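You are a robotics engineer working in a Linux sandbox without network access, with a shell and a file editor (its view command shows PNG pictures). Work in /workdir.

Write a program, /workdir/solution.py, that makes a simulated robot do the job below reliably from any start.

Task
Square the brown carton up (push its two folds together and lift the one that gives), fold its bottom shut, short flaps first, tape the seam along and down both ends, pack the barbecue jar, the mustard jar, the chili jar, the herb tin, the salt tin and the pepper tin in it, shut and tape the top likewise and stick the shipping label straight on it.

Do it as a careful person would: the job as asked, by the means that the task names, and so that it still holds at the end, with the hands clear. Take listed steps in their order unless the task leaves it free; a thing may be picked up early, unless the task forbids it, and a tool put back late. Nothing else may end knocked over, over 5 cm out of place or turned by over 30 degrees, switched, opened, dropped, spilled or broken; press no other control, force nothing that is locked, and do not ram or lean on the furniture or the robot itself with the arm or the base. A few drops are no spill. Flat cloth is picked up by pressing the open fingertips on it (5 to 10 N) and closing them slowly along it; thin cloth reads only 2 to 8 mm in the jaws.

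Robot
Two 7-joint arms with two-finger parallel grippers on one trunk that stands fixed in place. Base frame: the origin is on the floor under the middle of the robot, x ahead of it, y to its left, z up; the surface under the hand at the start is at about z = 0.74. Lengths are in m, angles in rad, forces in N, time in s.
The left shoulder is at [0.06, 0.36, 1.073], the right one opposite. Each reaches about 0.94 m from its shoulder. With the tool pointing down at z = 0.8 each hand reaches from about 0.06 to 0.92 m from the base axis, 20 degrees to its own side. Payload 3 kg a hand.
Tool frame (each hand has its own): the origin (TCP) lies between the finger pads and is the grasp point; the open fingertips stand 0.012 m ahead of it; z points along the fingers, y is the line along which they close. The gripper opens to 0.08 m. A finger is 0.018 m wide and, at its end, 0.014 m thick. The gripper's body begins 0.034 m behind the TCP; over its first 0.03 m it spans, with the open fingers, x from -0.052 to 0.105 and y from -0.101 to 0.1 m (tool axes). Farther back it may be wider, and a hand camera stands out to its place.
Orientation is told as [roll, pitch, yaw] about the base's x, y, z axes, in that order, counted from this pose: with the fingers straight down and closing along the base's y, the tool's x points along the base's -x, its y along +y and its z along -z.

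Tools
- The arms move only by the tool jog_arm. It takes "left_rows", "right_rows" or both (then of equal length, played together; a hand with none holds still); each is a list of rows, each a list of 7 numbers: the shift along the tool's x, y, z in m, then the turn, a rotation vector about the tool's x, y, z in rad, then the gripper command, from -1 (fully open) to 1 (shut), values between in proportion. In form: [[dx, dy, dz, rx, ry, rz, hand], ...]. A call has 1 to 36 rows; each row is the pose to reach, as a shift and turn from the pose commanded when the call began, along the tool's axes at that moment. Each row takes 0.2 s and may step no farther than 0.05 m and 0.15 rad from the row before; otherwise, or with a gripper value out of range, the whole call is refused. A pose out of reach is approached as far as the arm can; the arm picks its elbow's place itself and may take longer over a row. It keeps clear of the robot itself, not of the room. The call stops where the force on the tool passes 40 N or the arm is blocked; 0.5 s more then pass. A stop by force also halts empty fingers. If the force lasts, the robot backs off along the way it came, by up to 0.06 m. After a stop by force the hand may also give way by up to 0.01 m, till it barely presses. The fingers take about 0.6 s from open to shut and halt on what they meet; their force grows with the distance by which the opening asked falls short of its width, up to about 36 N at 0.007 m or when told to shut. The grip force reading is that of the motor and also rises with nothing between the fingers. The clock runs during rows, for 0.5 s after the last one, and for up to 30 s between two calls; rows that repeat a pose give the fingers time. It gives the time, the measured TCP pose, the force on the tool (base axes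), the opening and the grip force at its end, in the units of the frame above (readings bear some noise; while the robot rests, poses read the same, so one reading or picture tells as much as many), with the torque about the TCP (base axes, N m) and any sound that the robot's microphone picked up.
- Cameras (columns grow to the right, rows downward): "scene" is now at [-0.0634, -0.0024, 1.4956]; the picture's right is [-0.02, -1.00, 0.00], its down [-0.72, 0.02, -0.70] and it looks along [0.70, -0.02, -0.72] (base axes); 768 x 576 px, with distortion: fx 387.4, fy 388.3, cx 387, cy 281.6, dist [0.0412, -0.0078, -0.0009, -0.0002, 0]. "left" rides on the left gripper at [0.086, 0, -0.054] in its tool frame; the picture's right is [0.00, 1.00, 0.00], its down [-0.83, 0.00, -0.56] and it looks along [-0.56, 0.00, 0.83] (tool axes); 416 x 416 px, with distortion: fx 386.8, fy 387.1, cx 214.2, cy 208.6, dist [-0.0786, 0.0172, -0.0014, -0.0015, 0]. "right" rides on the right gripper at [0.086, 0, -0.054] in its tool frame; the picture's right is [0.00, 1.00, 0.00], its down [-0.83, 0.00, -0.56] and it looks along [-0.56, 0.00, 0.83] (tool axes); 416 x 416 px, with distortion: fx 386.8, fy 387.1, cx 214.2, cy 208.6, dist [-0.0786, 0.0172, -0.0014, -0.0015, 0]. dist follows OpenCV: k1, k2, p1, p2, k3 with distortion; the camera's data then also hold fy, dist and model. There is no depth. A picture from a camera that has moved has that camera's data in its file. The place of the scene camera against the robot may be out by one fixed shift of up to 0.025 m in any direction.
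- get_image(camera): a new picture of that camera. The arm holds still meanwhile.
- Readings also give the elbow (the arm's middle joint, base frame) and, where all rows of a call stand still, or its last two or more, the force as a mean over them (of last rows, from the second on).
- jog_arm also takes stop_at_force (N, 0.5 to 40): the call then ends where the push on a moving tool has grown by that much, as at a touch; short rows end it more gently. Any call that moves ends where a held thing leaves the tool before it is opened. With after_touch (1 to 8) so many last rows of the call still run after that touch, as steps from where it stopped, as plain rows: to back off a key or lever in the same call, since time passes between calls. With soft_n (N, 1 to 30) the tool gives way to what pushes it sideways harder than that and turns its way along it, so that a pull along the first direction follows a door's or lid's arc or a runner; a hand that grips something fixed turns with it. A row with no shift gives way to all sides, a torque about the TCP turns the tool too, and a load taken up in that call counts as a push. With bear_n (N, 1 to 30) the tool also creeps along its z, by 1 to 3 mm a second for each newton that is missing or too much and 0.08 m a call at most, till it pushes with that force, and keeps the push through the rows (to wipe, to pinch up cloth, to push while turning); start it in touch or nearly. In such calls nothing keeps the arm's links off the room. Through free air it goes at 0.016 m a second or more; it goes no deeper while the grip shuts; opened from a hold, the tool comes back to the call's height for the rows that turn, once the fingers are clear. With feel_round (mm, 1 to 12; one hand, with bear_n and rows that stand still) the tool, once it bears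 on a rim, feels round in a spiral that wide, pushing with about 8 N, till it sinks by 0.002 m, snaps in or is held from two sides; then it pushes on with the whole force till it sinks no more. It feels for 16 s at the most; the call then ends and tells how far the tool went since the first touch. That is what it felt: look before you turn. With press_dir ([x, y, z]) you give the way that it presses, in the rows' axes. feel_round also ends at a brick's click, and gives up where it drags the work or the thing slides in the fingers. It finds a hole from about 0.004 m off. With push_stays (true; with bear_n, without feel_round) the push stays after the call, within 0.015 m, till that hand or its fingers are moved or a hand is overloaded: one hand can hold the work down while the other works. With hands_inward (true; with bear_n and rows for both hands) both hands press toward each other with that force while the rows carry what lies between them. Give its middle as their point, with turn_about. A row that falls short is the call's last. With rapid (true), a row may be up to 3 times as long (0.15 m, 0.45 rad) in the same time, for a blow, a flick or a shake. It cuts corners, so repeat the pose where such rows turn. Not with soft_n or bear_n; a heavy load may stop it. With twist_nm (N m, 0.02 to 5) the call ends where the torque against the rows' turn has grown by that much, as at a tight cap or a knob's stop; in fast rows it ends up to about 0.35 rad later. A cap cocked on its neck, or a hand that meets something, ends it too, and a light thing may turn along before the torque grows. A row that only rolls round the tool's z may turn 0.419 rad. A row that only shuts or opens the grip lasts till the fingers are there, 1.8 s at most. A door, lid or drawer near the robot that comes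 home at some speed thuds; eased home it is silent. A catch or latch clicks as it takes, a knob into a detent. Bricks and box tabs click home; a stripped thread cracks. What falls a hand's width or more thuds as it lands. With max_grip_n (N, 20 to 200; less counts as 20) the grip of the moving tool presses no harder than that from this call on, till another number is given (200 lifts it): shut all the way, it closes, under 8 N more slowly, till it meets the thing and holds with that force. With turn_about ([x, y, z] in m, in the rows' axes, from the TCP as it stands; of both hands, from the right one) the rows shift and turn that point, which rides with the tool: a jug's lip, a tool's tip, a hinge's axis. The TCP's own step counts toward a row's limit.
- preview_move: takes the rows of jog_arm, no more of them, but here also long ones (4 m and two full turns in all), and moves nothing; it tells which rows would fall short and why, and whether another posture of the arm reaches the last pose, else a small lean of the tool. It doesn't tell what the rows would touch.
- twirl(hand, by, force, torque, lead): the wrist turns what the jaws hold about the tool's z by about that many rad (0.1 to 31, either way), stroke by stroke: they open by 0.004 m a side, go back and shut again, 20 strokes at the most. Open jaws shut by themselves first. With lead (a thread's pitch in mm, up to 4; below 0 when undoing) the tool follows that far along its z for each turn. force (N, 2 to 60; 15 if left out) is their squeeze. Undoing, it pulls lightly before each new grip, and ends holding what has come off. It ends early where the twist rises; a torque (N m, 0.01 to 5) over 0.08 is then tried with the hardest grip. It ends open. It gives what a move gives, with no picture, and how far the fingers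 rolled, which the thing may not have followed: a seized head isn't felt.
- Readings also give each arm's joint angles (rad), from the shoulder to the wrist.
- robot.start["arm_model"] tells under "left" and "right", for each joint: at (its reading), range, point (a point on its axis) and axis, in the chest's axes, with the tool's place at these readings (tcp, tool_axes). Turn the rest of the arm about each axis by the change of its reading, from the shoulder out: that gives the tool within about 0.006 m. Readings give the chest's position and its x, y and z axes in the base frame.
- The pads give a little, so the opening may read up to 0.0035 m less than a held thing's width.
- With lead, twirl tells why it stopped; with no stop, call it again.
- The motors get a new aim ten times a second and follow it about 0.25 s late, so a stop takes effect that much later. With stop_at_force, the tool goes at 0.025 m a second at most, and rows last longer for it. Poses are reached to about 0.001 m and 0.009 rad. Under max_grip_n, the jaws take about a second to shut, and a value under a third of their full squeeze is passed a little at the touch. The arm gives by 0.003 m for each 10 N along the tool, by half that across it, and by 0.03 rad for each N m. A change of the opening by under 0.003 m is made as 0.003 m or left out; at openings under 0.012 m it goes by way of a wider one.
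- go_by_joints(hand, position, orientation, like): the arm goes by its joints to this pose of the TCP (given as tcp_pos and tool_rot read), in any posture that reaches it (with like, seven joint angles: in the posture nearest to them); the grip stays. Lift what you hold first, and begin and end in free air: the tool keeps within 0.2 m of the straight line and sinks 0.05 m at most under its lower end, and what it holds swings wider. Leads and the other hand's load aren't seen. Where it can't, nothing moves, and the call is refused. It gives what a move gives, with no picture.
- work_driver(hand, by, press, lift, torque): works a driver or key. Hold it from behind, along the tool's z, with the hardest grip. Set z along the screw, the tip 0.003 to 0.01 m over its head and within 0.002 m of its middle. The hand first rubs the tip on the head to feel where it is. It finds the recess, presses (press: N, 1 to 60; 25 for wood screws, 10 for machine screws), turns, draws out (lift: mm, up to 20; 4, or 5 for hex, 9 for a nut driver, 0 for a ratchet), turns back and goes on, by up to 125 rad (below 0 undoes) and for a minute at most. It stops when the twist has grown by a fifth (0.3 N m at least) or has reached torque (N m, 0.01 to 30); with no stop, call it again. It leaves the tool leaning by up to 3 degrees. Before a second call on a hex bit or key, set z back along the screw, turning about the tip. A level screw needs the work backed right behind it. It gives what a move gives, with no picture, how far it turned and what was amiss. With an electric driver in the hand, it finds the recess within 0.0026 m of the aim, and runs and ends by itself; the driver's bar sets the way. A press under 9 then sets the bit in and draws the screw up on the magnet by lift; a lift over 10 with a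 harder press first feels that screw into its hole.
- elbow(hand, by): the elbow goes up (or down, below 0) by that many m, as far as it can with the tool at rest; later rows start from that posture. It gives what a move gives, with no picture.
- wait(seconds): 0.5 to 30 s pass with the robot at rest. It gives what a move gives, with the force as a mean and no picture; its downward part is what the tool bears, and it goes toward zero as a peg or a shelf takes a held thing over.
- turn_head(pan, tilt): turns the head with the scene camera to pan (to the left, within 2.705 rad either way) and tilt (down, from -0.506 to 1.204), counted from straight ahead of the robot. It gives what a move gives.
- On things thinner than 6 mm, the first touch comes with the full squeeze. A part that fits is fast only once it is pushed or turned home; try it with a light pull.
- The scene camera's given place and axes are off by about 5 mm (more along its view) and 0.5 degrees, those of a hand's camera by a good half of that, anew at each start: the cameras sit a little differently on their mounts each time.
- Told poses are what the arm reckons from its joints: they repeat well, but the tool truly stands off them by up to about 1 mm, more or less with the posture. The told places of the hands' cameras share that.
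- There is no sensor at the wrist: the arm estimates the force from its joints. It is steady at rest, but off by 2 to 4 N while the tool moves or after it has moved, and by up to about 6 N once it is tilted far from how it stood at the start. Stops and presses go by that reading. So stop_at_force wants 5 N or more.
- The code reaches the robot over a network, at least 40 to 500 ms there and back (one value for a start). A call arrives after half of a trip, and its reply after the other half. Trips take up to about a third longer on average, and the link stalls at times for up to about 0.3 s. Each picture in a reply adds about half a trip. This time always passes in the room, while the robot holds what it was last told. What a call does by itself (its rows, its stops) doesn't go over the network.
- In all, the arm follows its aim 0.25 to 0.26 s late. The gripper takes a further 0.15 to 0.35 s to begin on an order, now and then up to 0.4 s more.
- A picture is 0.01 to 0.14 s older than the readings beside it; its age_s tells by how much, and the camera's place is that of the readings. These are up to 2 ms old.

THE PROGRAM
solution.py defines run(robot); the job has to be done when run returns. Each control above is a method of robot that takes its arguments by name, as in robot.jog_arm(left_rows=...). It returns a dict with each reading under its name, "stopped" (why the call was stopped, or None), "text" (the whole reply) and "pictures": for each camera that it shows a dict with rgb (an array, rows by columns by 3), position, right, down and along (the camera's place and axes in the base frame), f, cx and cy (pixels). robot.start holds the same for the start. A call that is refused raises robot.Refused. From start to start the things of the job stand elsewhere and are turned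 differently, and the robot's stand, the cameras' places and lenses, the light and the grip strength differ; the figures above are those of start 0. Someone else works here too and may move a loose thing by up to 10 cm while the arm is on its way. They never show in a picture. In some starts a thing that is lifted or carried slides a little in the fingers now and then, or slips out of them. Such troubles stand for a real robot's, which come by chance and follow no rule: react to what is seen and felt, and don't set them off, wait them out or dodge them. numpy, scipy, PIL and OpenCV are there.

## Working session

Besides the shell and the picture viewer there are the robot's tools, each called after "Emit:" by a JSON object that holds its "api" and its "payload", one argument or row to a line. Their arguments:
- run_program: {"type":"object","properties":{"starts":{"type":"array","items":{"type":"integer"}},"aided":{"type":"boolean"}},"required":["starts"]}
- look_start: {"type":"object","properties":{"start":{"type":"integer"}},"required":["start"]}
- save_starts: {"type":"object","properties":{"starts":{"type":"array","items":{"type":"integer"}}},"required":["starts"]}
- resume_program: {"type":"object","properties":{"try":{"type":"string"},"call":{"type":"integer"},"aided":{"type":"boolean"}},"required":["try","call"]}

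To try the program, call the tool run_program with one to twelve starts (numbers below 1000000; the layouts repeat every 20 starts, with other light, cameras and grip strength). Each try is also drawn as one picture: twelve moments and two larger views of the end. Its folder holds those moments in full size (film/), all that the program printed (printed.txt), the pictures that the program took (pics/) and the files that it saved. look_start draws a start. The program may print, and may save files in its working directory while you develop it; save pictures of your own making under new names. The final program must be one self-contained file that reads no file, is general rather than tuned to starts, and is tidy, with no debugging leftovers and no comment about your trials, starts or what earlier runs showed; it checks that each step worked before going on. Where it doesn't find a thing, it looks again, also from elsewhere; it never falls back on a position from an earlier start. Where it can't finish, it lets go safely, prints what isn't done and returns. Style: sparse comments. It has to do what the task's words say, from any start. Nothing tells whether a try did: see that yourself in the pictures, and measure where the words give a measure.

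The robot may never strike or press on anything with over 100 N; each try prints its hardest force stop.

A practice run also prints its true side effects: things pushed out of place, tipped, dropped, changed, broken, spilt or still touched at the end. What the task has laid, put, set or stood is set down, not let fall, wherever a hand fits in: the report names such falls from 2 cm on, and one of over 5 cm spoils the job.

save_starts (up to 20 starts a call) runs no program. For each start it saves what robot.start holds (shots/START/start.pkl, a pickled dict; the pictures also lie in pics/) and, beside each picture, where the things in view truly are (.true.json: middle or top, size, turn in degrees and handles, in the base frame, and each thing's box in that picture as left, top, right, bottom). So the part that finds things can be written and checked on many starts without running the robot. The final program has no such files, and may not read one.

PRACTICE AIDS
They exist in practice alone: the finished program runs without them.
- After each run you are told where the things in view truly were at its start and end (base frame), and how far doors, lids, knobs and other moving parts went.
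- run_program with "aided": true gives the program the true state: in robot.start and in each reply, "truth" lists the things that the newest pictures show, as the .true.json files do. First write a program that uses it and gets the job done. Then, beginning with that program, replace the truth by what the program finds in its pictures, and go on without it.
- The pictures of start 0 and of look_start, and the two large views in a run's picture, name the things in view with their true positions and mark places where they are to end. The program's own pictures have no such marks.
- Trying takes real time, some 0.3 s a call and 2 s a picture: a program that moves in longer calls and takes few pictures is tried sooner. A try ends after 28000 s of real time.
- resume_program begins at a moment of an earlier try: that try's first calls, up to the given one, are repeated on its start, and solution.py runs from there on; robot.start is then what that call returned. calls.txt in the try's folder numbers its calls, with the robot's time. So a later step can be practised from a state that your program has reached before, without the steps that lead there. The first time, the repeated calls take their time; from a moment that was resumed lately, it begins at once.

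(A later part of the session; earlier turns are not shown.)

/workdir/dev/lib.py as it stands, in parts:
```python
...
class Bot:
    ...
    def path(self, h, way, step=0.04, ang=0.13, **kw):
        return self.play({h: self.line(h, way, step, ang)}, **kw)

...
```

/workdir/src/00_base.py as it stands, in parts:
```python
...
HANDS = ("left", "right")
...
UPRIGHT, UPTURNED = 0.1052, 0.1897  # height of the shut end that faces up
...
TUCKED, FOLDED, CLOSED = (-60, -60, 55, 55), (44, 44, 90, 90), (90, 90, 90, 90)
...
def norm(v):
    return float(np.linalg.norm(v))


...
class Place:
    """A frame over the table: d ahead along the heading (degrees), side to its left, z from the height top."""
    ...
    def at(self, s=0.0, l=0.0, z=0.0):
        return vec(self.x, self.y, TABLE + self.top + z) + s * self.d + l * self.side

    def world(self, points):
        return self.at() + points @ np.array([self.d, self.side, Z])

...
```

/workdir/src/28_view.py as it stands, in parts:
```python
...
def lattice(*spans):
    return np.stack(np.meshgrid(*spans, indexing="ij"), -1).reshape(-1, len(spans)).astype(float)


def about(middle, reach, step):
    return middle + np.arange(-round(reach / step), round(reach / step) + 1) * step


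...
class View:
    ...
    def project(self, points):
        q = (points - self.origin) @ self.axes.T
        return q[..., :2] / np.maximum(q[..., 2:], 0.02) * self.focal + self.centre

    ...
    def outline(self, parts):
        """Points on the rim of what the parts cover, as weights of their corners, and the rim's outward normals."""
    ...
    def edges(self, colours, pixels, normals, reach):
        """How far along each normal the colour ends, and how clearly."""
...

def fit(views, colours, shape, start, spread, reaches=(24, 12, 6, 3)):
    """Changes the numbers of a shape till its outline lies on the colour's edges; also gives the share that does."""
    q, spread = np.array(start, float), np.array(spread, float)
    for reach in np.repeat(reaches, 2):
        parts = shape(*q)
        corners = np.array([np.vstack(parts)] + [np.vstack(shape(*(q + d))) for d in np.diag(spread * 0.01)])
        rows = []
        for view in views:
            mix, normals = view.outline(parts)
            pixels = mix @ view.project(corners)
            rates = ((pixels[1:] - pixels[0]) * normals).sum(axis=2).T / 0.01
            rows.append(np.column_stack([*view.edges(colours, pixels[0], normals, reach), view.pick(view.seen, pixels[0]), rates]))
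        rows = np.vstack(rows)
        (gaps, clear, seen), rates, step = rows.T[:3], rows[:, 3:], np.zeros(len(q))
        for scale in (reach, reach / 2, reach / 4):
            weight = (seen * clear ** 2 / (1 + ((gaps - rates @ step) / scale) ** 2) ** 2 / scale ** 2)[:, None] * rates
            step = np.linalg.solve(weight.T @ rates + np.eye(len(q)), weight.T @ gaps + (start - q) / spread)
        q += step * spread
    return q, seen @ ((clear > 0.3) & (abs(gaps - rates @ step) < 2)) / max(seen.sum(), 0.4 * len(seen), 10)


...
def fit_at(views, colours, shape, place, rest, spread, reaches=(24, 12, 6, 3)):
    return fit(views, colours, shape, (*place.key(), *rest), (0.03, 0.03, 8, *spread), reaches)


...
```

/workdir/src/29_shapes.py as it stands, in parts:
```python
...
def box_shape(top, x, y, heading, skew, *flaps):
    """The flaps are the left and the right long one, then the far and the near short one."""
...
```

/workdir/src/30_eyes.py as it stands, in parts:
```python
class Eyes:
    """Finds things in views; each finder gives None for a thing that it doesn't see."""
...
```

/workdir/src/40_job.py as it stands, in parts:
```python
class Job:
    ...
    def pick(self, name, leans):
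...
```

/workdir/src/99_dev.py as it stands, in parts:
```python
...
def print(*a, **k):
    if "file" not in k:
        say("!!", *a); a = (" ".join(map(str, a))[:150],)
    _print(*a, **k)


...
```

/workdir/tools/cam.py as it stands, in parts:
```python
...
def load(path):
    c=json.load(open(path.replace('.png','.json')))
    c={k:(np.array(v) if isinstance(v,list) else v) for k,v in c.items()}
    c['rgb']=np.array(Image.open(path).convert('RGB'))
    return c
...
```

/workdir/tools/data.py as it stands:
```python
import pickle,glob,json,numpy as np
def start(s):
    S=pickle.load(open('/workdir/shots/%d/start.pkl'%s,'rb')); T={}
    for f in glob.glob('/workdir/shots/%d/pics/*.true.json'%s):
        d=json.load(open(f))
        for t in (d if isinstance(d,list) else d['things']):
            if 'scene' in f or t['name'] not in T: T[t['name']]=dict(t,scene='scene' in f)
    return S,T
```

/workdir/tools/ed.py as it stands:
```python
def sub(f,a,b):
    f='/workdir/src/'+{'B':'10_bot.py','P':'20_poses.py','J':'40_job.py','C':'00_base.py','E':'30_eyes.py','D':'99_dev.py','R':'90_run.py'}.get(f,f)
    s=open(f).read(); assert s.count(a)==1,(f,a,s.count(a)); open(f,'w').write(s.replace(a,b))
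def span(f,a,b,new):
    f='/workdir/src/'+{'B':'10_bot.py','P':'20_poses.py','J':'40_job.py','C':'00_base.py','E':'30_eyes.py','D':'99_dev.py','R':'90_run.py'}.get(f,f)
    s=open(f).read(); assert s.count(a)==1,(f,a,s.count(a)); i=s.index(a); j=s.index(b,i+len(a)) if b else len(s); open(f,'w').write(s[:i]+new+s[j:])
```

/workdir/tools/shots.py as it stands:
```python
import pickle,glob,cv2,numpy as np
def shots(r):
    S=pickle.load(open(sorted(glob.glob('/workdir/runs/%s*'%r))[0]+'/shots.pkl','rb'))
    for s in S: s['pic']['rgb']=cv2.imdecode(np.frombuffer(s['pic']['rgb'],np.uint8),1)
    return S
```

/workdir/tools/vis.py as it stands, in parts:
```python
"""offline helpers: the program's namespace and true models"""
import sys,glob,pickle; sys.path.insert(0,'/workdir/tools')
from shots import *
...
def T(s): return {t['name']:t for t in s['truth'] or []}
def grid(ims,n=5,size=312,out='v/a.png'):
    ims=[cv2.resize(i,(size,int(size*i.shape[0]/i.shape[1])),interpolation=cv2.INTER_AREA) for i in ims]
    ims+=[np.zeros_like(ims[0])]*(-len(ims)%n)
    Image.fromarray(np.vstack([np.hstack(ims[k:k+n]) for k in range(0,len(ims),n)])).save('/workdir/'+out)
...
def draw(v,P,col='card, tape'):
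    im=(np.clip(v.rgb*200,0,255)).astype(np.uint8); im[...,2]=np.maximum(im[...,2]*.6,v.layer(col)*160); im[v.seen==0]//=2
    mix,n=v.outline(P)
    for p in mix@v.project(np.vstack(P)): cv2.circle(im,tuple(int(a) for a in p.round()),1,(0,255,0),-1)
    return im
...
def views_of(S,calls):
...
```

```bash
cd /workdir && cat > /tmp/t3.py <<'E'
import sys; sys.path.insert(0,'tools')
from vis import *
S=shots('085_start60'); V=views_of(S,[255,256]); P=box_shape(UPTURNED,0.518,0.017,33,0,90,90,90,90)
ims=[np.array(s['pic']['rgb']) for s in S if s['call'] in (255,256)]+[draw(v,P) for v in V]
grid(ims,4,330)
B=Place(0.518,0.017,33,UPTURNED)
for v in V:
    for l in (-0.07,-0.045,0,0.045,0.07):
        pts=B.world(lattice(about(0,0.1,0.05),[l],[0])); px=v.project(pts)
        print(l,np.round(v.pick(v.tint,px).T,2).tolist(),np.round(v.pick(v.rgb.max(2),px),2))
E
python3 /tmp/t3.py
```

```text
-0.07 [[0.20000000298023224, -0.2800000011920929], [0.20000000298023224, -0.28999999165534973], [0.20000000298023224, -0.2800000011920929], [0.1899999976158142, -0.28999999165534973], [0.20000000298023224, -0.28999999165534973]] [0.78 0.8  0.82 0.76 0.78]
-0.045 [[0.20000000298023224, -0.2800000011920929], [0.20000000298023224, -0.30000001192092896], [0.1899999976158142, -0.2800000011920929], [0.20000000298023224, -0.2800000011920929], [0.20000000298023224, -0.2800000011920929]] [0.77 0.78 0.81 0.8  0.79]
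0 [[0.38999998569488525, -0.6800000071525574], [0.4000000059604645, -0.7400000095367432], [0.38999998569488525, -0.7200000286102295], [0.38999998569488525, -0.6899999976158142], [0.38999998569488525, -0.6700000166893005]] [0.87 0.88 0.89 0.88 0.88]
0.045 [[0.1899999976158142, -0.27000001072883606], [0.1899999976158142, -0.2800000011920929], [0.1899999976158142, -0.28999999165534973], [0.1899999976158142, -0.2800000011920929], [0.1899999976158142, -0.2800000011920929]] [0.84 0.84 0.86 0.85 0.83]
0.07 [[0.1899999976158142, -0.2800000011920929], [0.1899999976158142, -0.2800000011920929], [0.1899999976158142, -0.2800000011920929], [0.1899999976158142, -0.2800000011920929], [0.20000000298023224, -0.2800000011920929]] [0.85 0.84 0.84 0.83 0.82]
-0.07 [[0.20999999344348907, -0.28999999165534973], [0.20999999344348907, -0.30000001192092896], [0.20999999344348907, -0.3100000023841858], [0.20999999344348907, -0.30000001192092896], [0.20000000298023224, -0.30000001192092896]] [0.74 0.76 0.74 0.72 0.7 ]
-0.045 [[0.20999999344348907, -0.30000001192092896], [0.20000000298023224, -0.3100000023841858], [0.20999999344348907, -0.28999999165534973], [0.20999999344348907, -0.30000001192092896], [0.20999999344348907, -0.28999999165534973]] [0.73 0.75 0.75 0.71 0.69]
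0 [[0.3499999940395355, -0.49000000953674316], [0.3799999952316284, -0.5899999737739563], [0.33000001311302185, -0.4099999964237213], [0.1899999976158142, -0.12999999523162842], [0.3100000023841858, -0.3499999940395355]] [0.84 0.84 0.84 0.95 0.83]
0.045 [[0.1899999976158142, -0.28999999165534973], [0.20000000298023224, -0.28999999165534973], [0.1899999976158142, -0.30000001192092896], [0.20000000298023224, -0.28999999165534973], [0.20000000298023224, -0.30000001192092896]] [0.78 0.77 0.8  0.78 0.75]
0.07 [[0.1899999976158142, -0.28999999165534973], [0.20000000298023224, -0.30000001192092896], [0.20000000298023224, -0.28999999165534973], [0.20000000298023224, -0.28999999165534973], [0.1899999976158142, -0.28999999165534973]] [0.8  0.77 0.78 0.75 0.75]
```

View /workdir/v/a.png

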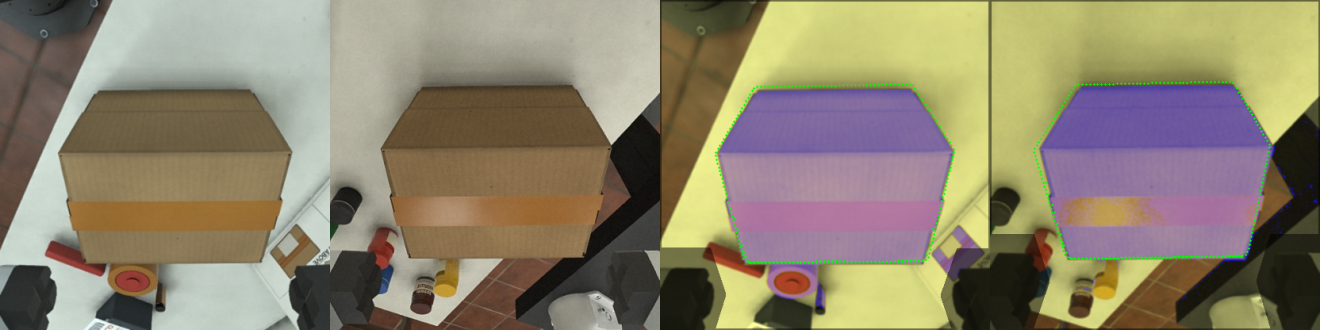

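```bash
cd /workdir && grep "see box" runs/085_start60/log.txt | sed -n 8,14p | cut -c1-150; cat > /tmp/t3.py <<'E'
import sys; sys.path.insert(0,'tools')
from vis import *
S=shots('085_start60'); V=views_of(S,[255,256]); g=[s for s in S if s['call']==255][0]; print(g['guess']); print({h:np.round(sorted(v),4)[:,:].tolist() for h,v in g['shifts'].items()})
G=Place(*g['guess'][0],g['guess'][1],g['guess'][2])
ims=[]
for vs in (V,V[:1],V[1:]):
  for fl in (G.flaps,CLOSED):
    q,s=fit_at(vs,'card, tape',partial(box_shape,UPTURNED),G,(0,*fl),(2,*(15 if a<88 else 1 for a in fl))); print(len(vs),q,s)
    if len(vs)==2 and fl is CLOSED: ims=[draw(v,box_shape(UPTURNED,*q)) for v in V]
print(T(g).get('brown carton inside'))
grid(ims,2,640)
E
python3 /tmp/t3.py
```

```text
   see box  [ 0.519  0.01  31.737] L0.85 S0.71 0.71 err 3 mm -0.3 deg  [43. 43. 90. 90.] | bbf=42.8 fbf=44.3 lbf=88.2 rbf=88.1
   see box  [ 0.514  0.015 31.726] S0.80 0.80 err 5 mm -0.3 deg BAD [90. 90. 90. 90.] | 
   see box  NONE L0.95 S0.50 0.49  
   see box  [ 0.515  0.018 31.838] L0.98 S0.59 0.62 err 3 mm -1.2 deg  [72. 90. 90. 90.] | 
   see box  NONE L0.92 S0.54 0.54  
   see box  [ 0.515  0.019 32.605] L0.97 S0.62 0.61 err 3 mm -0.4 deg  [73. 90. 90. 90.] | 
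   see box  NONE L0.92 S0.54 0.54  
((0.5142447445695546, 0.015375908669203568, 31.726463807784167), 0.1897, array([90.042, 90.   , 89.999, 89.991]))
{'scene': [[0.9794, 0.0027, 0.0122, 0.0118]], 'left': [[0.6024, -0.001, -0.0035, 0.0014], [0.7121, -0.0011, -0.0035, 0.001], [0.7229, -0.0008, -0.0031, 0.0016], [0.7273, -0.0011, -0.0032, 0.0009], [0.7273, -0.0009, -0.0032, 0.0012], [0.738, -0.0012, -0.0032, 0.0013], [0.738, -0.0008, -0.0031, 0.0014], [0.7424, -0.0013, -0.0028, 0.0013], [0.753, -0.0013, -0.003, 0.0014]], 'right': [[0.5375, 0.0028, 0.0008, -0.0021], [0.5802, 0.0016, 0.0006, -0.0021], [0.625, 0.0018, 0.0005, -0.0023], [0.625, 0.002, 0.0003, -0.002], [0.65, 0.0026, 0.0008, -0.0021], [0.6543, 0.0016, 0.0004, -0.0019], [0.6625, 0.0017, 0.0008, -0.002], [0.6625, 0.0027, 0.0009, -0.0024], [0.675, 0.0016, 0.0005, -0.002]]}
2 [ 0.515  0.019 32.369  0.583 90.254 89.995 89.989 89.987] 0.4871244635193133
2 [ 0.515  0.019 32.361  0.583 90.211 89.995 89.99  89.997] 0.49141630901287553
1 [ 0.52   0.012 32.417  0.952 90.042 90.146 89.994 89.989] 0.7198275862068966
1 [ 0.52   0.012 32.437  0.963 90.    90.146 89.996 89.999] 0.7198275862068966
1 [ 0.514  0.018 32.444  0.846 90.278 90.    89.999 89.987] 0.8913043478260869
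1 [ 0.514  0.018 32.445  0.845 90.236 90.    90.    89.997] 0.8913043478260869
{'name': 'brown carton inside', 'top': [0.518, 0.017, 0.921], 'size': [0.228, 0.158], 'yaw': -147.0}
```

View /workdir/v/a.png

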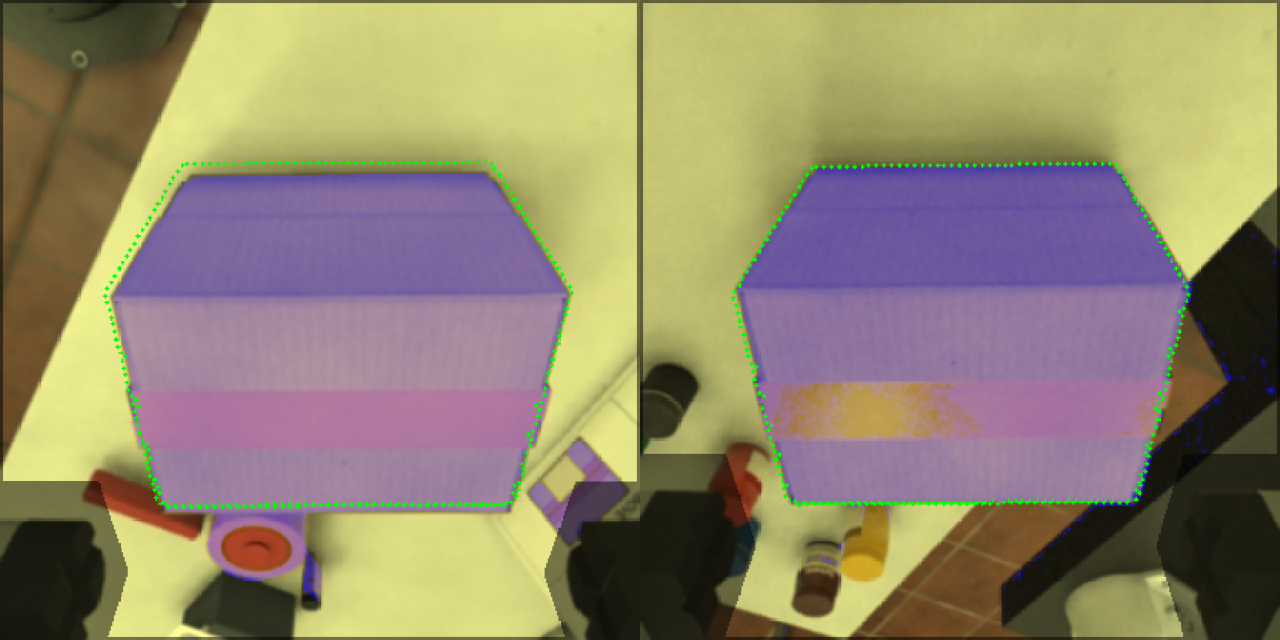

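```bash
cd /workdir && nproc && cat > tools/regress.py <<'E'
"""regress.py RUNGLOB...: reruns the two-view finders on stored shots"""
import sys,os; os.environ['OMP_NUM_THREADS']=os.environ['OPENBLAS_NUM_THREADS']='1'; sys.path.insert(0,'/workdir/tools')
import vis; from vis import *
from multiprocessing import Pool
cv2.setNumThreads(1)
def one(run):
    S=shots(run); E=Eyes(None); out=[]; last=[]
    s0=vis.search
    def spy(*a,**k):
        r=s0(*a,**k); last.append(r[1]); return r
    vis.search=spy
    for a,b in zip(S,S[1:]):
        if a.get('what') in ('box','flat','tube') and b.get('what')==a['what'] and (a['cam'],b['cam'])==HANDS and b['call']==a['call']+1:
            t={**T(a),**T(b)}.get('brown carton inside')
            G=Place(*a['guess'][0],a['guess'][1],a['guess'][2]); last.clear()
            f=getattr(E,a['what'])(views_of(S,[a['call'],b['call']]),G); e=h=np.nan
            if t and f:
                yaw=t['yaw']+90*(a['what']!='box'); P=Place(*t['top'][:2],yaw)
                p=P.at(0.045,-0.085) if a['what']=='flat' else P.at(0.045) if a['what']=='tube' else P.at()
                e=norm(f.xy-p[:2])*1000; h=(f.heading-yaw+90)%180-90
            out.append((run,a['call'],a['what'],last[0],e,h,None if not f else f.flaps))
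    vis.search=s0
    return out
if __name__=='__main__':
    runs=sorted(d[14:] for g in sys.argv[2:] for d in glob.glob('/workdir/runs/'+g))
    R=sum(Pool(os.cpu_count()).map(one,runs),[]); pickle.dump(R,open(sys.argv[1],'wb'))
    for w in ('flat','tube','box'):
        a=np.array([r[3:6] for r in R if r[2]==w])
        print(w,len(a),'share p0,2,10,50',np.percentile(a[:,0],[0,2,10,50]),'err p50,90,100',np.nanpercentile(a[:,1],[50,90,100]),'deg',np.nanpercentile(abs(a[:,2]),[50,90,100]))
E
time python3 tools/regress.py /tmp/r0.pkl '085_start6*' '085_start7*'
python3 - <<'E'
import sys; sys.path.insert(0,'/workdir/tools')
from ed import *
span('28_view.py','def fit(views','        rows = np.vstack(rows)','''def fit(views, colours, shape, start, spread, reaches=(24, 12, 6, 3)):
    """Changes the numbers of a shape till its outline lies on the colour's edges; also gives the share that does.

    Two cameras disagree a little, so each picture may also slide by a few pixels."""
    n, slides = len(start), np.ones(2 * len(views))
    start, spread = np.r_[start, 0 * slides], np.r_[spread, slides * (3 if len(views) > 1 else 0.01)]
    q = start.copy()
    for reach in np.repeat(reaches, 2):
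        parts, trials = shape(*q[:n]), np.vstack([q, q + np.diag(spread * 0.01)])
        corners = np.array([np.vstack(shape(*trial[:n])) for trial in trials])
        rows = []
        for view, slide in zip(views, np.hsplit(trials[:, n:], len(views))):
            mix, normals = view.outline(parts)
            pixels = mix @ view.project(corners) + slide[:, None]
            rates = ((pixels[1:] - pixels[0]) * normals).sum(axis=2).T / 0.01
            rows.append(np.column_stack([*view.edges(colours, pixels[0], normals, reach), view.pick(view.seen, pixels[0]), rates]))
''')
sub('28_view.py','    return q, seen @','    return q[:n], seen @')
E
time python3 tools/regress.py /tmp/r1.pkl '085_start6*' '085_start7*'
```

```text
2
flat 33 share p0,2,10,50 [0.678 0.698 0.725 0.764] err p50,90,100 [1.403 3.112 3.86 ] deg [0.528 0.821 1.06 ]
tube 22 share p0,2,10,50 [0.499 0.508 0.601 0.709] err p50,90,100 [1.86  3.775 5.073] deg [0.329 0.653 1.319]
box 238 share p0,2,10,50 [0.46  0.505 0.606 0.855] err p50,90,100 [1.253 3.77  4.26 ] deg [0.323 0.71  1.529]
flat 33 share p0,2,10,50 [0.73  0.745 0.763 0.78 ] err p50,90,100 [4.065 5.083 5.968] deg [0.293 0.424 0.622]
tube 22 share p0,2,10,50 [0.68  0.69  0.719 0.755] err p50,90,100 [4.022 6.829 8.347] deg [0.398 0.477 0.556]
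box 238 share p0,2,10,50 [0.48  0.789 0.831 0.92 ] err p50,90,100 [1.665 3.651 6.23 ] deg [0.303 0.622 0.847]
real	0m46.635s
user	1m25.610s
sys	0m2.763s

real	0m23.037s
user	0m40.807s
sys	0m2.145s
```

```bash
cd /workdir && python3 - <<'E'
import sys; sys.path.insert(0,'/workdir/tools')
from ed import *
span('28_view.py','def fit(views','            rates = ((pixels','''def fit(views, colours, shape, start, spread, reaches=(24, 12, 6, 3)):
    """Changes the numbers of a shape till its outline lies on the colour's edges; also gives the share that does.

    Two cameras disagree a little, so they may see it shifted opposite ways."""
    q = start = np.r_[start, 0.0, 0.0]
    spread = np.r_[spread, [0.003 if len(views) > 1 else 1e-6] * 2]
    for reach in np.repeat(reaches, 2):
        parts, trials = shape(*q[:-2]), np.vstack([q, q + np.diag(spread * 0.01)])
        corners = np.array([np.vstack(shape(*trial[:-2])) for trial in trials])
        rows = []
        for view, way in zip(views, (1, -1)):
            mix, normals = view.outline(parts)
            pixels = mix @ view.project(corners + way * trials[:, None, -2:] @ [X, Y])
''')
sub('28_view.py','    return q[:n], seen @','    return q[:-2], seen @')
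sub('28_view.py','        q += step * spread','        q = q + step * spread')
E
python3 tools/regress.py /tmp/r1.pkl '085_start6*' '085_start7*'; python3 - <<'E'
import pickle,numpy as np
np.set_printoptions(precision=0,suppress=True)
a,b=pickle.load(open('/tmp/r0.pkl','rb')),pickle.load(open('/tmp/r1.pkl','rb'))
for x,y in zip(a,b):
    if y[3]<0.72 and y[2]=='box' or (x[6] is not None and y[6] is not None and abs(x[6]-y[6]).max()>6 and not x[0].endswith('60')): print(x[:3],round(x[3],2),round(y[3],2),x[6],y[6])
E
```

```text
flat 33 share p0,2,10,50 [0.745 0.766 0.782 0.818] err p50,90,100 [1.486 3.268 3.845] deg [0.3   0.498 0.678]
tube 22 share p0,2,10,50 [0.676 0.682 0.698 0.74 ] err p50,90,100 [2.519 3.626 4.262] deg [0.391 0.451 0.538]
box 238 share p0,2,10,50 [0.461 0.787 0.827 0.912] err p50,90,100 [1.282 3.501 5.095] deg [0.294 0.606 0.858]
('085_start62', 503, 'box') 0.98 0.98 [-62. -60.  56.  57.] [-62. -60.  45.  57.]
('085_start62', 563, 'box') 0.46 0.46 [44. 45. 90. 90.] [44. 45. 90. 90.]
('085_start63', 215, 'box') 0.5 0.51 [46. 47. 90. 90.] [45. 46. 90. 90.]
('085_start65', 199, 'box') 0.82 0.95 [-62. -61.  57.  61.] [-62. -61.  45.  51.]
('085_start66', 149, 'box') 0.82 0.9 [-61. -61.  60.  51.] [-60. -60.  45.  59.]
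('085_start66', 460, 'box') 0.87 0.92 [-61. -60.  55.  54.] [-61. -60.  46.  58.]
('085_start67', 178, 'box') 0.92 0.97 [-60. -61.  62.  54.] [-60. -60.  56.  60.]
('085_start67', 488, 'box') 0.94 0.96 [-60. -60.  41.  64.] [-60. -60.  41.  57.]
('085_start68', 197, 'box') 0.84 0.93 [-61. -61.  44.  50.] [-61. -61.  43.  63.]
('085_start69', 180, 'box') 0.63 0.91 [-60. -59.  51.  57.] [-61. -60.  47.  47.]
('085_start69', 506, 'box') 0.6 0.91 [-60. -59.  90.  61.] [-61. -59.  37.  48.]
('085_start70', 178, 'box') 0.81 0.97 [-60. -60.  47.  67.] [-60. -60.  35.  53.]
('085_start70', 473, 'box') 0.73 0.96 [-60. -60.  61.  53.] [-60. -60.  31.  48.]
('085_start71', 196, 'box') 0.74 0.94 [-60. -60.  45.  50.] [-61. -61.  43.  40.]
```

```bash
cd /workdir && wc -l src/*.py
```

```text
  123 src/00_base.py
  206 src/10_bot.py
  121 src/20_poses.py
  184 src/28_view.py
   63 src/29_shapes.py
  108 src/30_eyes.py
  103 src/35_tape.py
  800 src/40_job.py
    9 src/90_run.py
  155 src/99_dev.py
 1872 total
```

```bash
cd /workdir && cat src/00_base.py src/10_bot.py
```

```text
"""Erects, tapes, packs, shuts and labels a carton with two arms."""
import math
from functools import partial
from itertools import product

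import cv2
import numpy as np
from scipy.spatial.transform import Rotation, Slerp

HANDS = ("left", "right")
X, Y, Z = np.eye(3)
OUTWARD = {"left": Y, "right": -Y}
ELBOW = 0.2  # third joint of the plain posture
TOOL_DOWN = np.diag([-1.0, 1.0, -1.0])
OPEN, SHUT = 0.08, 0.0
TIP, PAD = 0.011, 0.009  # TCP to the finger's end; half a finger's width
HAND_POINTS = np.array([(x, y * s, z) for s in (1, -1) for x, y, z in (
    *((x, y, z) for x in (-0.01, 0.01) for y, z in ((0.038, 0.011), (0.052, 0.011), (0.064, -0.018))),
    *((x, y, -0.035) for x in (-0.025, 0.025) for y in (0.04, 0.07, 0.1)),
    (-0.052, 0.016, -0.045), (0.074, 0.02, -0.05), (0.108, 0.02, -0.05))])

TABLE = 0.74
CARD, FLAP, WALL = 0.0037, 0.083, 0.101
HALF_L, HALF_W = 0.12, 0.085  # the carton's inside
FOLD = HALF_L + HALF_W
UPRIGHT, UPTURNED = 0.1052, 0.1897  # height of the shut end that faces up
ITEMS = {"barbecue jar": 0.074, "mustard jar": 0.074, "chili jar": 0.074,
         "herb tin": 0.058, "salt tin": 0.058, "pepper tin": 0.058}
STANDING, FLARED, OPENED = (0, 0, 0, 0), (-60, -60, 0, 0), (-60, -60, -67, -67)  # degrees inward: long, then short flaps
TUCKED, FOLDED, CLOSED = (-60, -60, 55, 55), (44, 44, 90, 90), (90, 90, 90, 90)
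ROLLER, ROLLER_R = np.array([-0.1745, -0.034, 0.0]), 0.012  # from the grasp, which lies close to the gun's heavy head
GUN_MID, GUN_LEAN = 0.029, 15  # leaning pads span more of the handle
GUN_SAG = 0.0055  # half of what the roller sinks in a weak grip, till the handle meets the camera
GUN_TAIL, GUN_SPAN = -0.102, 0.289  # a grasp at the handle's end, and from there to the roller's rim
GUN_POINTS = np.array([(a, b, 0.03) for a, b in ((-0.117, 0), (-0.06, 0), (0, 0.03), (0, -0.03), (0.03, 0.065), (0.068, 0.08),
                                                 (0.11, 0.06), (0.09, -0.035), (0.175, -0.046), (0.187, -0.03))])
LABEL_L, LABEL_W, FEEDER = 0.114, 0.076, 0.075


class Trouble(Exception):
    pass


def vec(*a):
    return np.array(a, float)


def norm(v):
    return float(np.linalg.norm(v))


def unit(v):
    return np.asarray(v, float) / norm(v)


def sin(deg):
    return math.sin(math.radians(deg))


def cos(deg):
    return math.cos(math.radians(deg))


def bearing(v):
    return math.degrees(math.atan2(v[1], v[0]))


def wrapped(deg):
    return (deg + 180) % 360 - 180


def turn(axis, deg):
    return Rotation.from_rotvec(unit(axis) * math.radians(deg)).as_matrix()


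def rotvec(R):
    return Rotation.from_matrix(R).as_rotvec()


def axes(z, x):
    z = unit(z)
    x = unit(x - (x @ z) * z)
    return np.column_stack([x, np.cross(z, x), z])


def down(yaw=0.0):
    return turn(Z, yaw) @ TOOL_DOWN


def blend(keys, steps):
    """Tuples between the keys, no farther apart than steps; the first key is left out."""
    out = []
    for a, b in zip(keys, keys[1:]):
        a, b = np.array(a, float), np.array(b, float)
        n = max(1, math.ceil(np.max(np.abs(b - a) / steps) - 1e-6))
        out += [a + (b - a) * k / n for k in range(1, n + 1)]
    return out


class Place:
    """A frame over the table: d ahead along the heading (degrees), side to its left, z from the height top."""

    def __init__(self, x, y, heading=0.0, top=0.0, flaps=None, roll=0):
        self.x, self.y, self.heading = float(x), float(y), float(heading)
        self.top, self.flaps, self.roll = top, flaps, roll
        self.xy = vec(x, y)
        self.d, self.side = vec(cos(heading), sin(heading), 0), vec(-sin(heading), cos(heading), 0)

    def at(self, s=0.0, l=0.0, z=0.0):
        return vec(self.x, self.y, TABLE + self.top + z) + s * self.d + l * self.side

    def world(self, points):
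        return self.at() + points @ np.array([self.d, self.side, Z])

    def local(self, p):
        q = np.asarray(p, float)[..., :2] - (self.x, self.y)
        return q @ self.d[:2], q @ self.side[:2]

    def key(self):
        return self.x, self.y, self.heading

    def gap(self, other):
        return math.hypot(self.x - other.x, self.y - other.y)


class Arm:
    """Kinematics of one arm, in the base frame."""

    def __init__(self, start, hand):
        m = start["arm_model"][hand]
        chest, C = np.array(start["chest position"]), np.array(start["chest axes"]).T
        self.at, self.range = np.array(m["at"]), np.array(m["range"])
        self.point = np.array(m["point"]) @ C.T + chest
        self.axis = np.array([unit(C @ a) for a in m["axis"]])
        self.tcp = C @ m["tcp"] + chest
        self.tool = Rotation.from_matrix(C @ np.array(m["tool_axes"]).T).as_matrix()
        self.cross = [np.cross(np.eye(3), a) for a in self.axis]

    def chain(self, q):
        R, t, points, lines = np.eye(3), np.zeros(3), [], []
        for p, a, K, d in zip(self.point, self.axis, self.cross, q - self.at):
            points.append(R @ p + t)
            lines.append(R @ a)
            S = np.eye(3) + math.sin(d) * K + (1 - math.cos(d)) * K @ K
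            R, t = R @ S, R @ (p - S @ p) + t
        return R @ self.tcp + t, R @ self.tool, np.array(points), np.array(lines)

    def solve(self, p, R, q, rounds=40):
        """Joints for a pose, near q; the third one, which sets the elbow's place, stays as it is."""
        q = np.array(q, float)
        lo, hi = self.range.T + [[0.03], [-0.03]]
        lo[3] = 0.5  # a stretched elbow is singular
        for _ in range(rounds):
            pc, Rc, points, lines = self.chain(q)
            e = np.r_[p - pc, 0.3 * rotvec(R @ Rc.T)]
            if norm(e) < 3e-4:
                break
            J = np.vstack([np.cross(lines, pc - points).T, 0.3 * lines.T])
            W = np.clip(np.minimum(q - lo, hi - q) / 0.4, 0.02, 1) * (np.arange(7) != 2)
            dq = W * (J.T @ np.linalg.solve((J * W) @ J.T + 1e-4 * np.eye(6), e))
            q = np.clip(q + dq * min(1, 0.3 / max(np.abs(dq).max(), 1e-9)), lo, hi)
        return q, norm(e)

    def margin(self, q):
        return np.min(np.minimum(q - self.range[:, 0], self.range[:, 1] - q))

    def unwind(self, q, elbow=ELBOW):
        """Postures of the same tool pose, from q on until the third joint is at elbow."""
        p, R = self.chain(q)[:2]
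        way = [q]
        for third in np.linspace(q[2], elbow, math.ceil(abs(q[2] - elbow) / 0.1) + 1)[1:]:
            q, error = self.solve(p, R, q + vec(-1, 0, 1, 0, 0, 0, 0) * (third - q[2]), 15)
            if error > 0.002 or self.margin(q) < min(0.15, self.margin(way[0]) - 0.02):
                break
            way.append(q)
        return way

    def posture(self, p, R, elbow=ELBOW):
        def cost(q, e):
            return 100 * e + 0.3 * abs(q[4]) + 3 * max(0, 0.4 - self.margin(q))
        seeds = ((0, 0), (0, -2.2), (0, 1.6), (1.2, 0.6), (1.2, -1.8), (-1.2, 0.6), (-1.2, -1.8), (2.3, -1), (2.3, 1))
        return min((self.solve(p, R, [0.1, 0.2, elbow, 2.1, q5, 1.1, q7]) for q5, q7 in seeds), key=lambda r: cost(*r))[0]


class Bot:
    """Moves the hands through base-frame poses (position, axes, opening); a missing part stays as it is."""

    def __init__(self, robot):
        self.robot, self.last = robot, robot.start
        self.arm = {h: Arm(robot.start, h) for h in HANDS}
        self.p, self.R, self.w = {}, {}, {h: self.width(h) for h in HANDS}
        self.sounds = ""
        self.sync(*HANDS)

    def call(self, name, **kw):
        reply = getattr(self.robot, name)(**kw)
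        if "left_tcp_pos" in reply:
            self.last = reply
        self.sounds += "".join(line for line in reply["text"].splitlines() if "heard" in line)
        return reply

    def heard(self, sound):
        found, self.sounds = sound in self.sounds, ""
        return found

    def pos(self, h):
        return np.array(self.last[h + "_tcp_pos"], float)

    def rot(self, h):
        return Rotation.from_euler("xyz", self.last[h + "_tool_rot"]).as_matrix() @ TOOL_DOWN

    def joints(self, h):
        return np.array(self.last[h + "_joint angles"], float)

    def force(self, h):
        return np.array(self.last[h + "_contact_force"], float)

    def width(self, h):
        return self.last[h + "_grip_width"]

    def sync(self, *hands):
        for h in hands:
            self.p[h], self.R[h] = self.pos(h), self.rot(h)

    def wait(self, seconds):
        self.call("wait", seconds=seconds)

    def play(self, paths, may_stop=False, **kw):
        """Runs one pose a row; tells whether the move was stopped."""
        n = max(map(len, paths.values()))
        paths = {h: list(path) + [path[-1]] * (n - len(path)) for h, path in paths.items()}
        for i in range(0, n, 36):
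            rows = {h + "_rows": [[*(self.R[h].T @ (p - self.p[h])).tolist(), *rotvec(self.R[h].T @ R).tolist(),
                                   float(np.clip(1 - 2 * w / OPEN, -1, 1))] for p, R, w in path[i:i + 36]]
                    for h, path in paths.items()}
            reply = self.call("jog_arm", **rows, **kw)
            for h, path in paths.items():
                self.p[h], self.R[h], self.w[h] = path[i:i + 36][-1]
            if reply["stopped"] or "out of reach" in reply["text"]:
                self.sync(*paths)
                if not may_stop:
                    raise Trouble("a move fell short (%s)" % (reply["stopped"] or "out of reach"))
                return True
        return False

    def line(self, h, way, step, angle):
        p0, R0, w0 = self.p[h], self.R[h], self.w[h]
        rows = []
        for pose in way if isinstance(way, list) else [way]:
            pose = pose if isinstance(pose, tuple) else (pose,)
            p, R, w = (new if new is not None else old for new, old in zip(pose + (None, None), (p0, R0, w0)))
            rv = rotvec(R0.T @ R)
            n = max(1, math.ceil(norm(p - p0) / step), math.ceil(norm(rv) / angle))
            rows += [(p0 + (p - p0) * k / n, R0 @ Rotation.from_rotvec(rv * k / n).as_matrix(), w) for k in range(1, n + 1)]
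            p0, R0, w0 = p, R, w
        return rows

    def go(self, left=None, right=None, step=0.04, angle=0.13, **kw):
        """Straight lines to a pose or through a list of poses."""
        ways = {h: way for h, way in zip(HANDS, (left, right)) if way is not None}
        return self.play({h: self.line(h, way, step, angle) for h, way in ways.items()}, **kw)

    def shift(self, left=None, right=None, **kw):
        return self.go(*(None if by is None else self.p[h] + by for h, by in zip(HANDS, (left, right))), **kw)

    def grip(self, left=None, right=None, **kw):
        return self.go(*(None if w is None else [(None, None, w)] * 2 for w in (left, right)), **kw)

    def rise(self, z, hands=HANDS):
        low = {h: np.r_[self.p[h][:2], z] for h in hands if self.p[h][2] < z - 0.005}
        if low:
            self.go(**low)

    def swing(self, h, p, R, w):
        """Rows on a straight line, turning the way the joints would."""
        arm = self.arm[h]
        q0, q1 = arm.unwind(self.joints(h))[-1], arm.posture(p, R)
        f = np.linspace(0, 1, 9)
        Rs = [self.R[h]] + [arm.chain(q0 + (q1 - q0) * s)[1] for s in f[1:-1]] + [R]
        stride = norm(p - self.p[h]) / 8 / 0.045
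        cost = np.r_[0, np.cumsum([max(stride, norm(rotvec(a.T @ b)) / 0.14, 1e-3) for a, b in zip(Rs, Rs[1:])])]
        t = np.minimum(np.linspace(0, cost[-1], math.ceil(cost[-1]) + 1)[1:], cost[-1])
        turns = Slerp(cost, Rotation.from_matrix(Rs))(t).as_matrix()
        return [(self.p[h] + (p - self.p[h]) * s, Rk, w) for s, Rk in zip(np.interp(t, cost, f), turns)]

    def travel(self, left=None, right=None):
        """Through free air to poses that may be turned a long way; the hands keep apart while they turn."""
        goals = {h: (*goal, self.w[h])[:3] for h, goal in zip(HANDS, (left, right)) if goal is not None}

        def spread(p):
            lack = max(0.0, 0.3 - (p["left"][1] - p["right"][1]))
            return {h: p[h] + OUTWARD[h] * lack / len(goals) for h in goals} if lack > 0.01 else None

        start, end = spread(self.p), spread({**self.p, **{h: goal[0] for h, goal in goals.items()}})
        if start:
            self.go(**start, may_stop=True)
        self.play({h: self.swing(h, end[h] if end else p, R, w) for h, (p, R, w) in goals.items()})
        for h in goals:
            self.settle(h)
        self.sync(*goals)
        self.go(**goals)

    def by_joints(self, h, p, R, q):
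        self.call("go_by_joints", hand=h, position=p.tolist(), like=q.tolist(),
                  orientation=Rotation.from_matrix(R @ TOOL_DOWN).as_euler("xyz").tolist())
        self.sync(h)

    def settle(self, h, elbow=ELBOW, slack=4):
        """Brings an elbow that has drifted back, in short steps so that the tool stays put."""
        way, p, R = self.arm[h].unwind(self.joints(h), elbow), self.p[h], self.R[h]
        if len(way) > slack:
            for k in np.linspace(0, len(way) - 1, math.ceil((len(way) - 1) / 6) + 1)[1:]:
                self.by_joints(h, p, R, way[round(k)])

    def elbows_up(self):
        for h in HANDS:
            _, shoulder, _, elbow, wrist = self.arm[h].chain(self.joints(h))[2][:5]
            line = unit(wrist - shoulder)
            if unit(np.cross(line, elbow - shoulder)) @ unit(np.cross(line, Z)) < cos(25):
                self.call("elbow", hand=h, by=0.3)

    def repose(self, h, p, R, elbow=ELBOW):
        self.by_joints(h, p, R, self.arm[h].posture(p, R, elbow))

    def bear(self, h, force, stays=False):
        """Presses straight down from a touch."""
        self.play({h: [(self.p[h], self.R[h], self.w[h])] * 4}, bear_n=force,
                  press_dir=(self.R[h].T @ -Z).tolist(), push_stays=stays)
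        self.sync(h)
```

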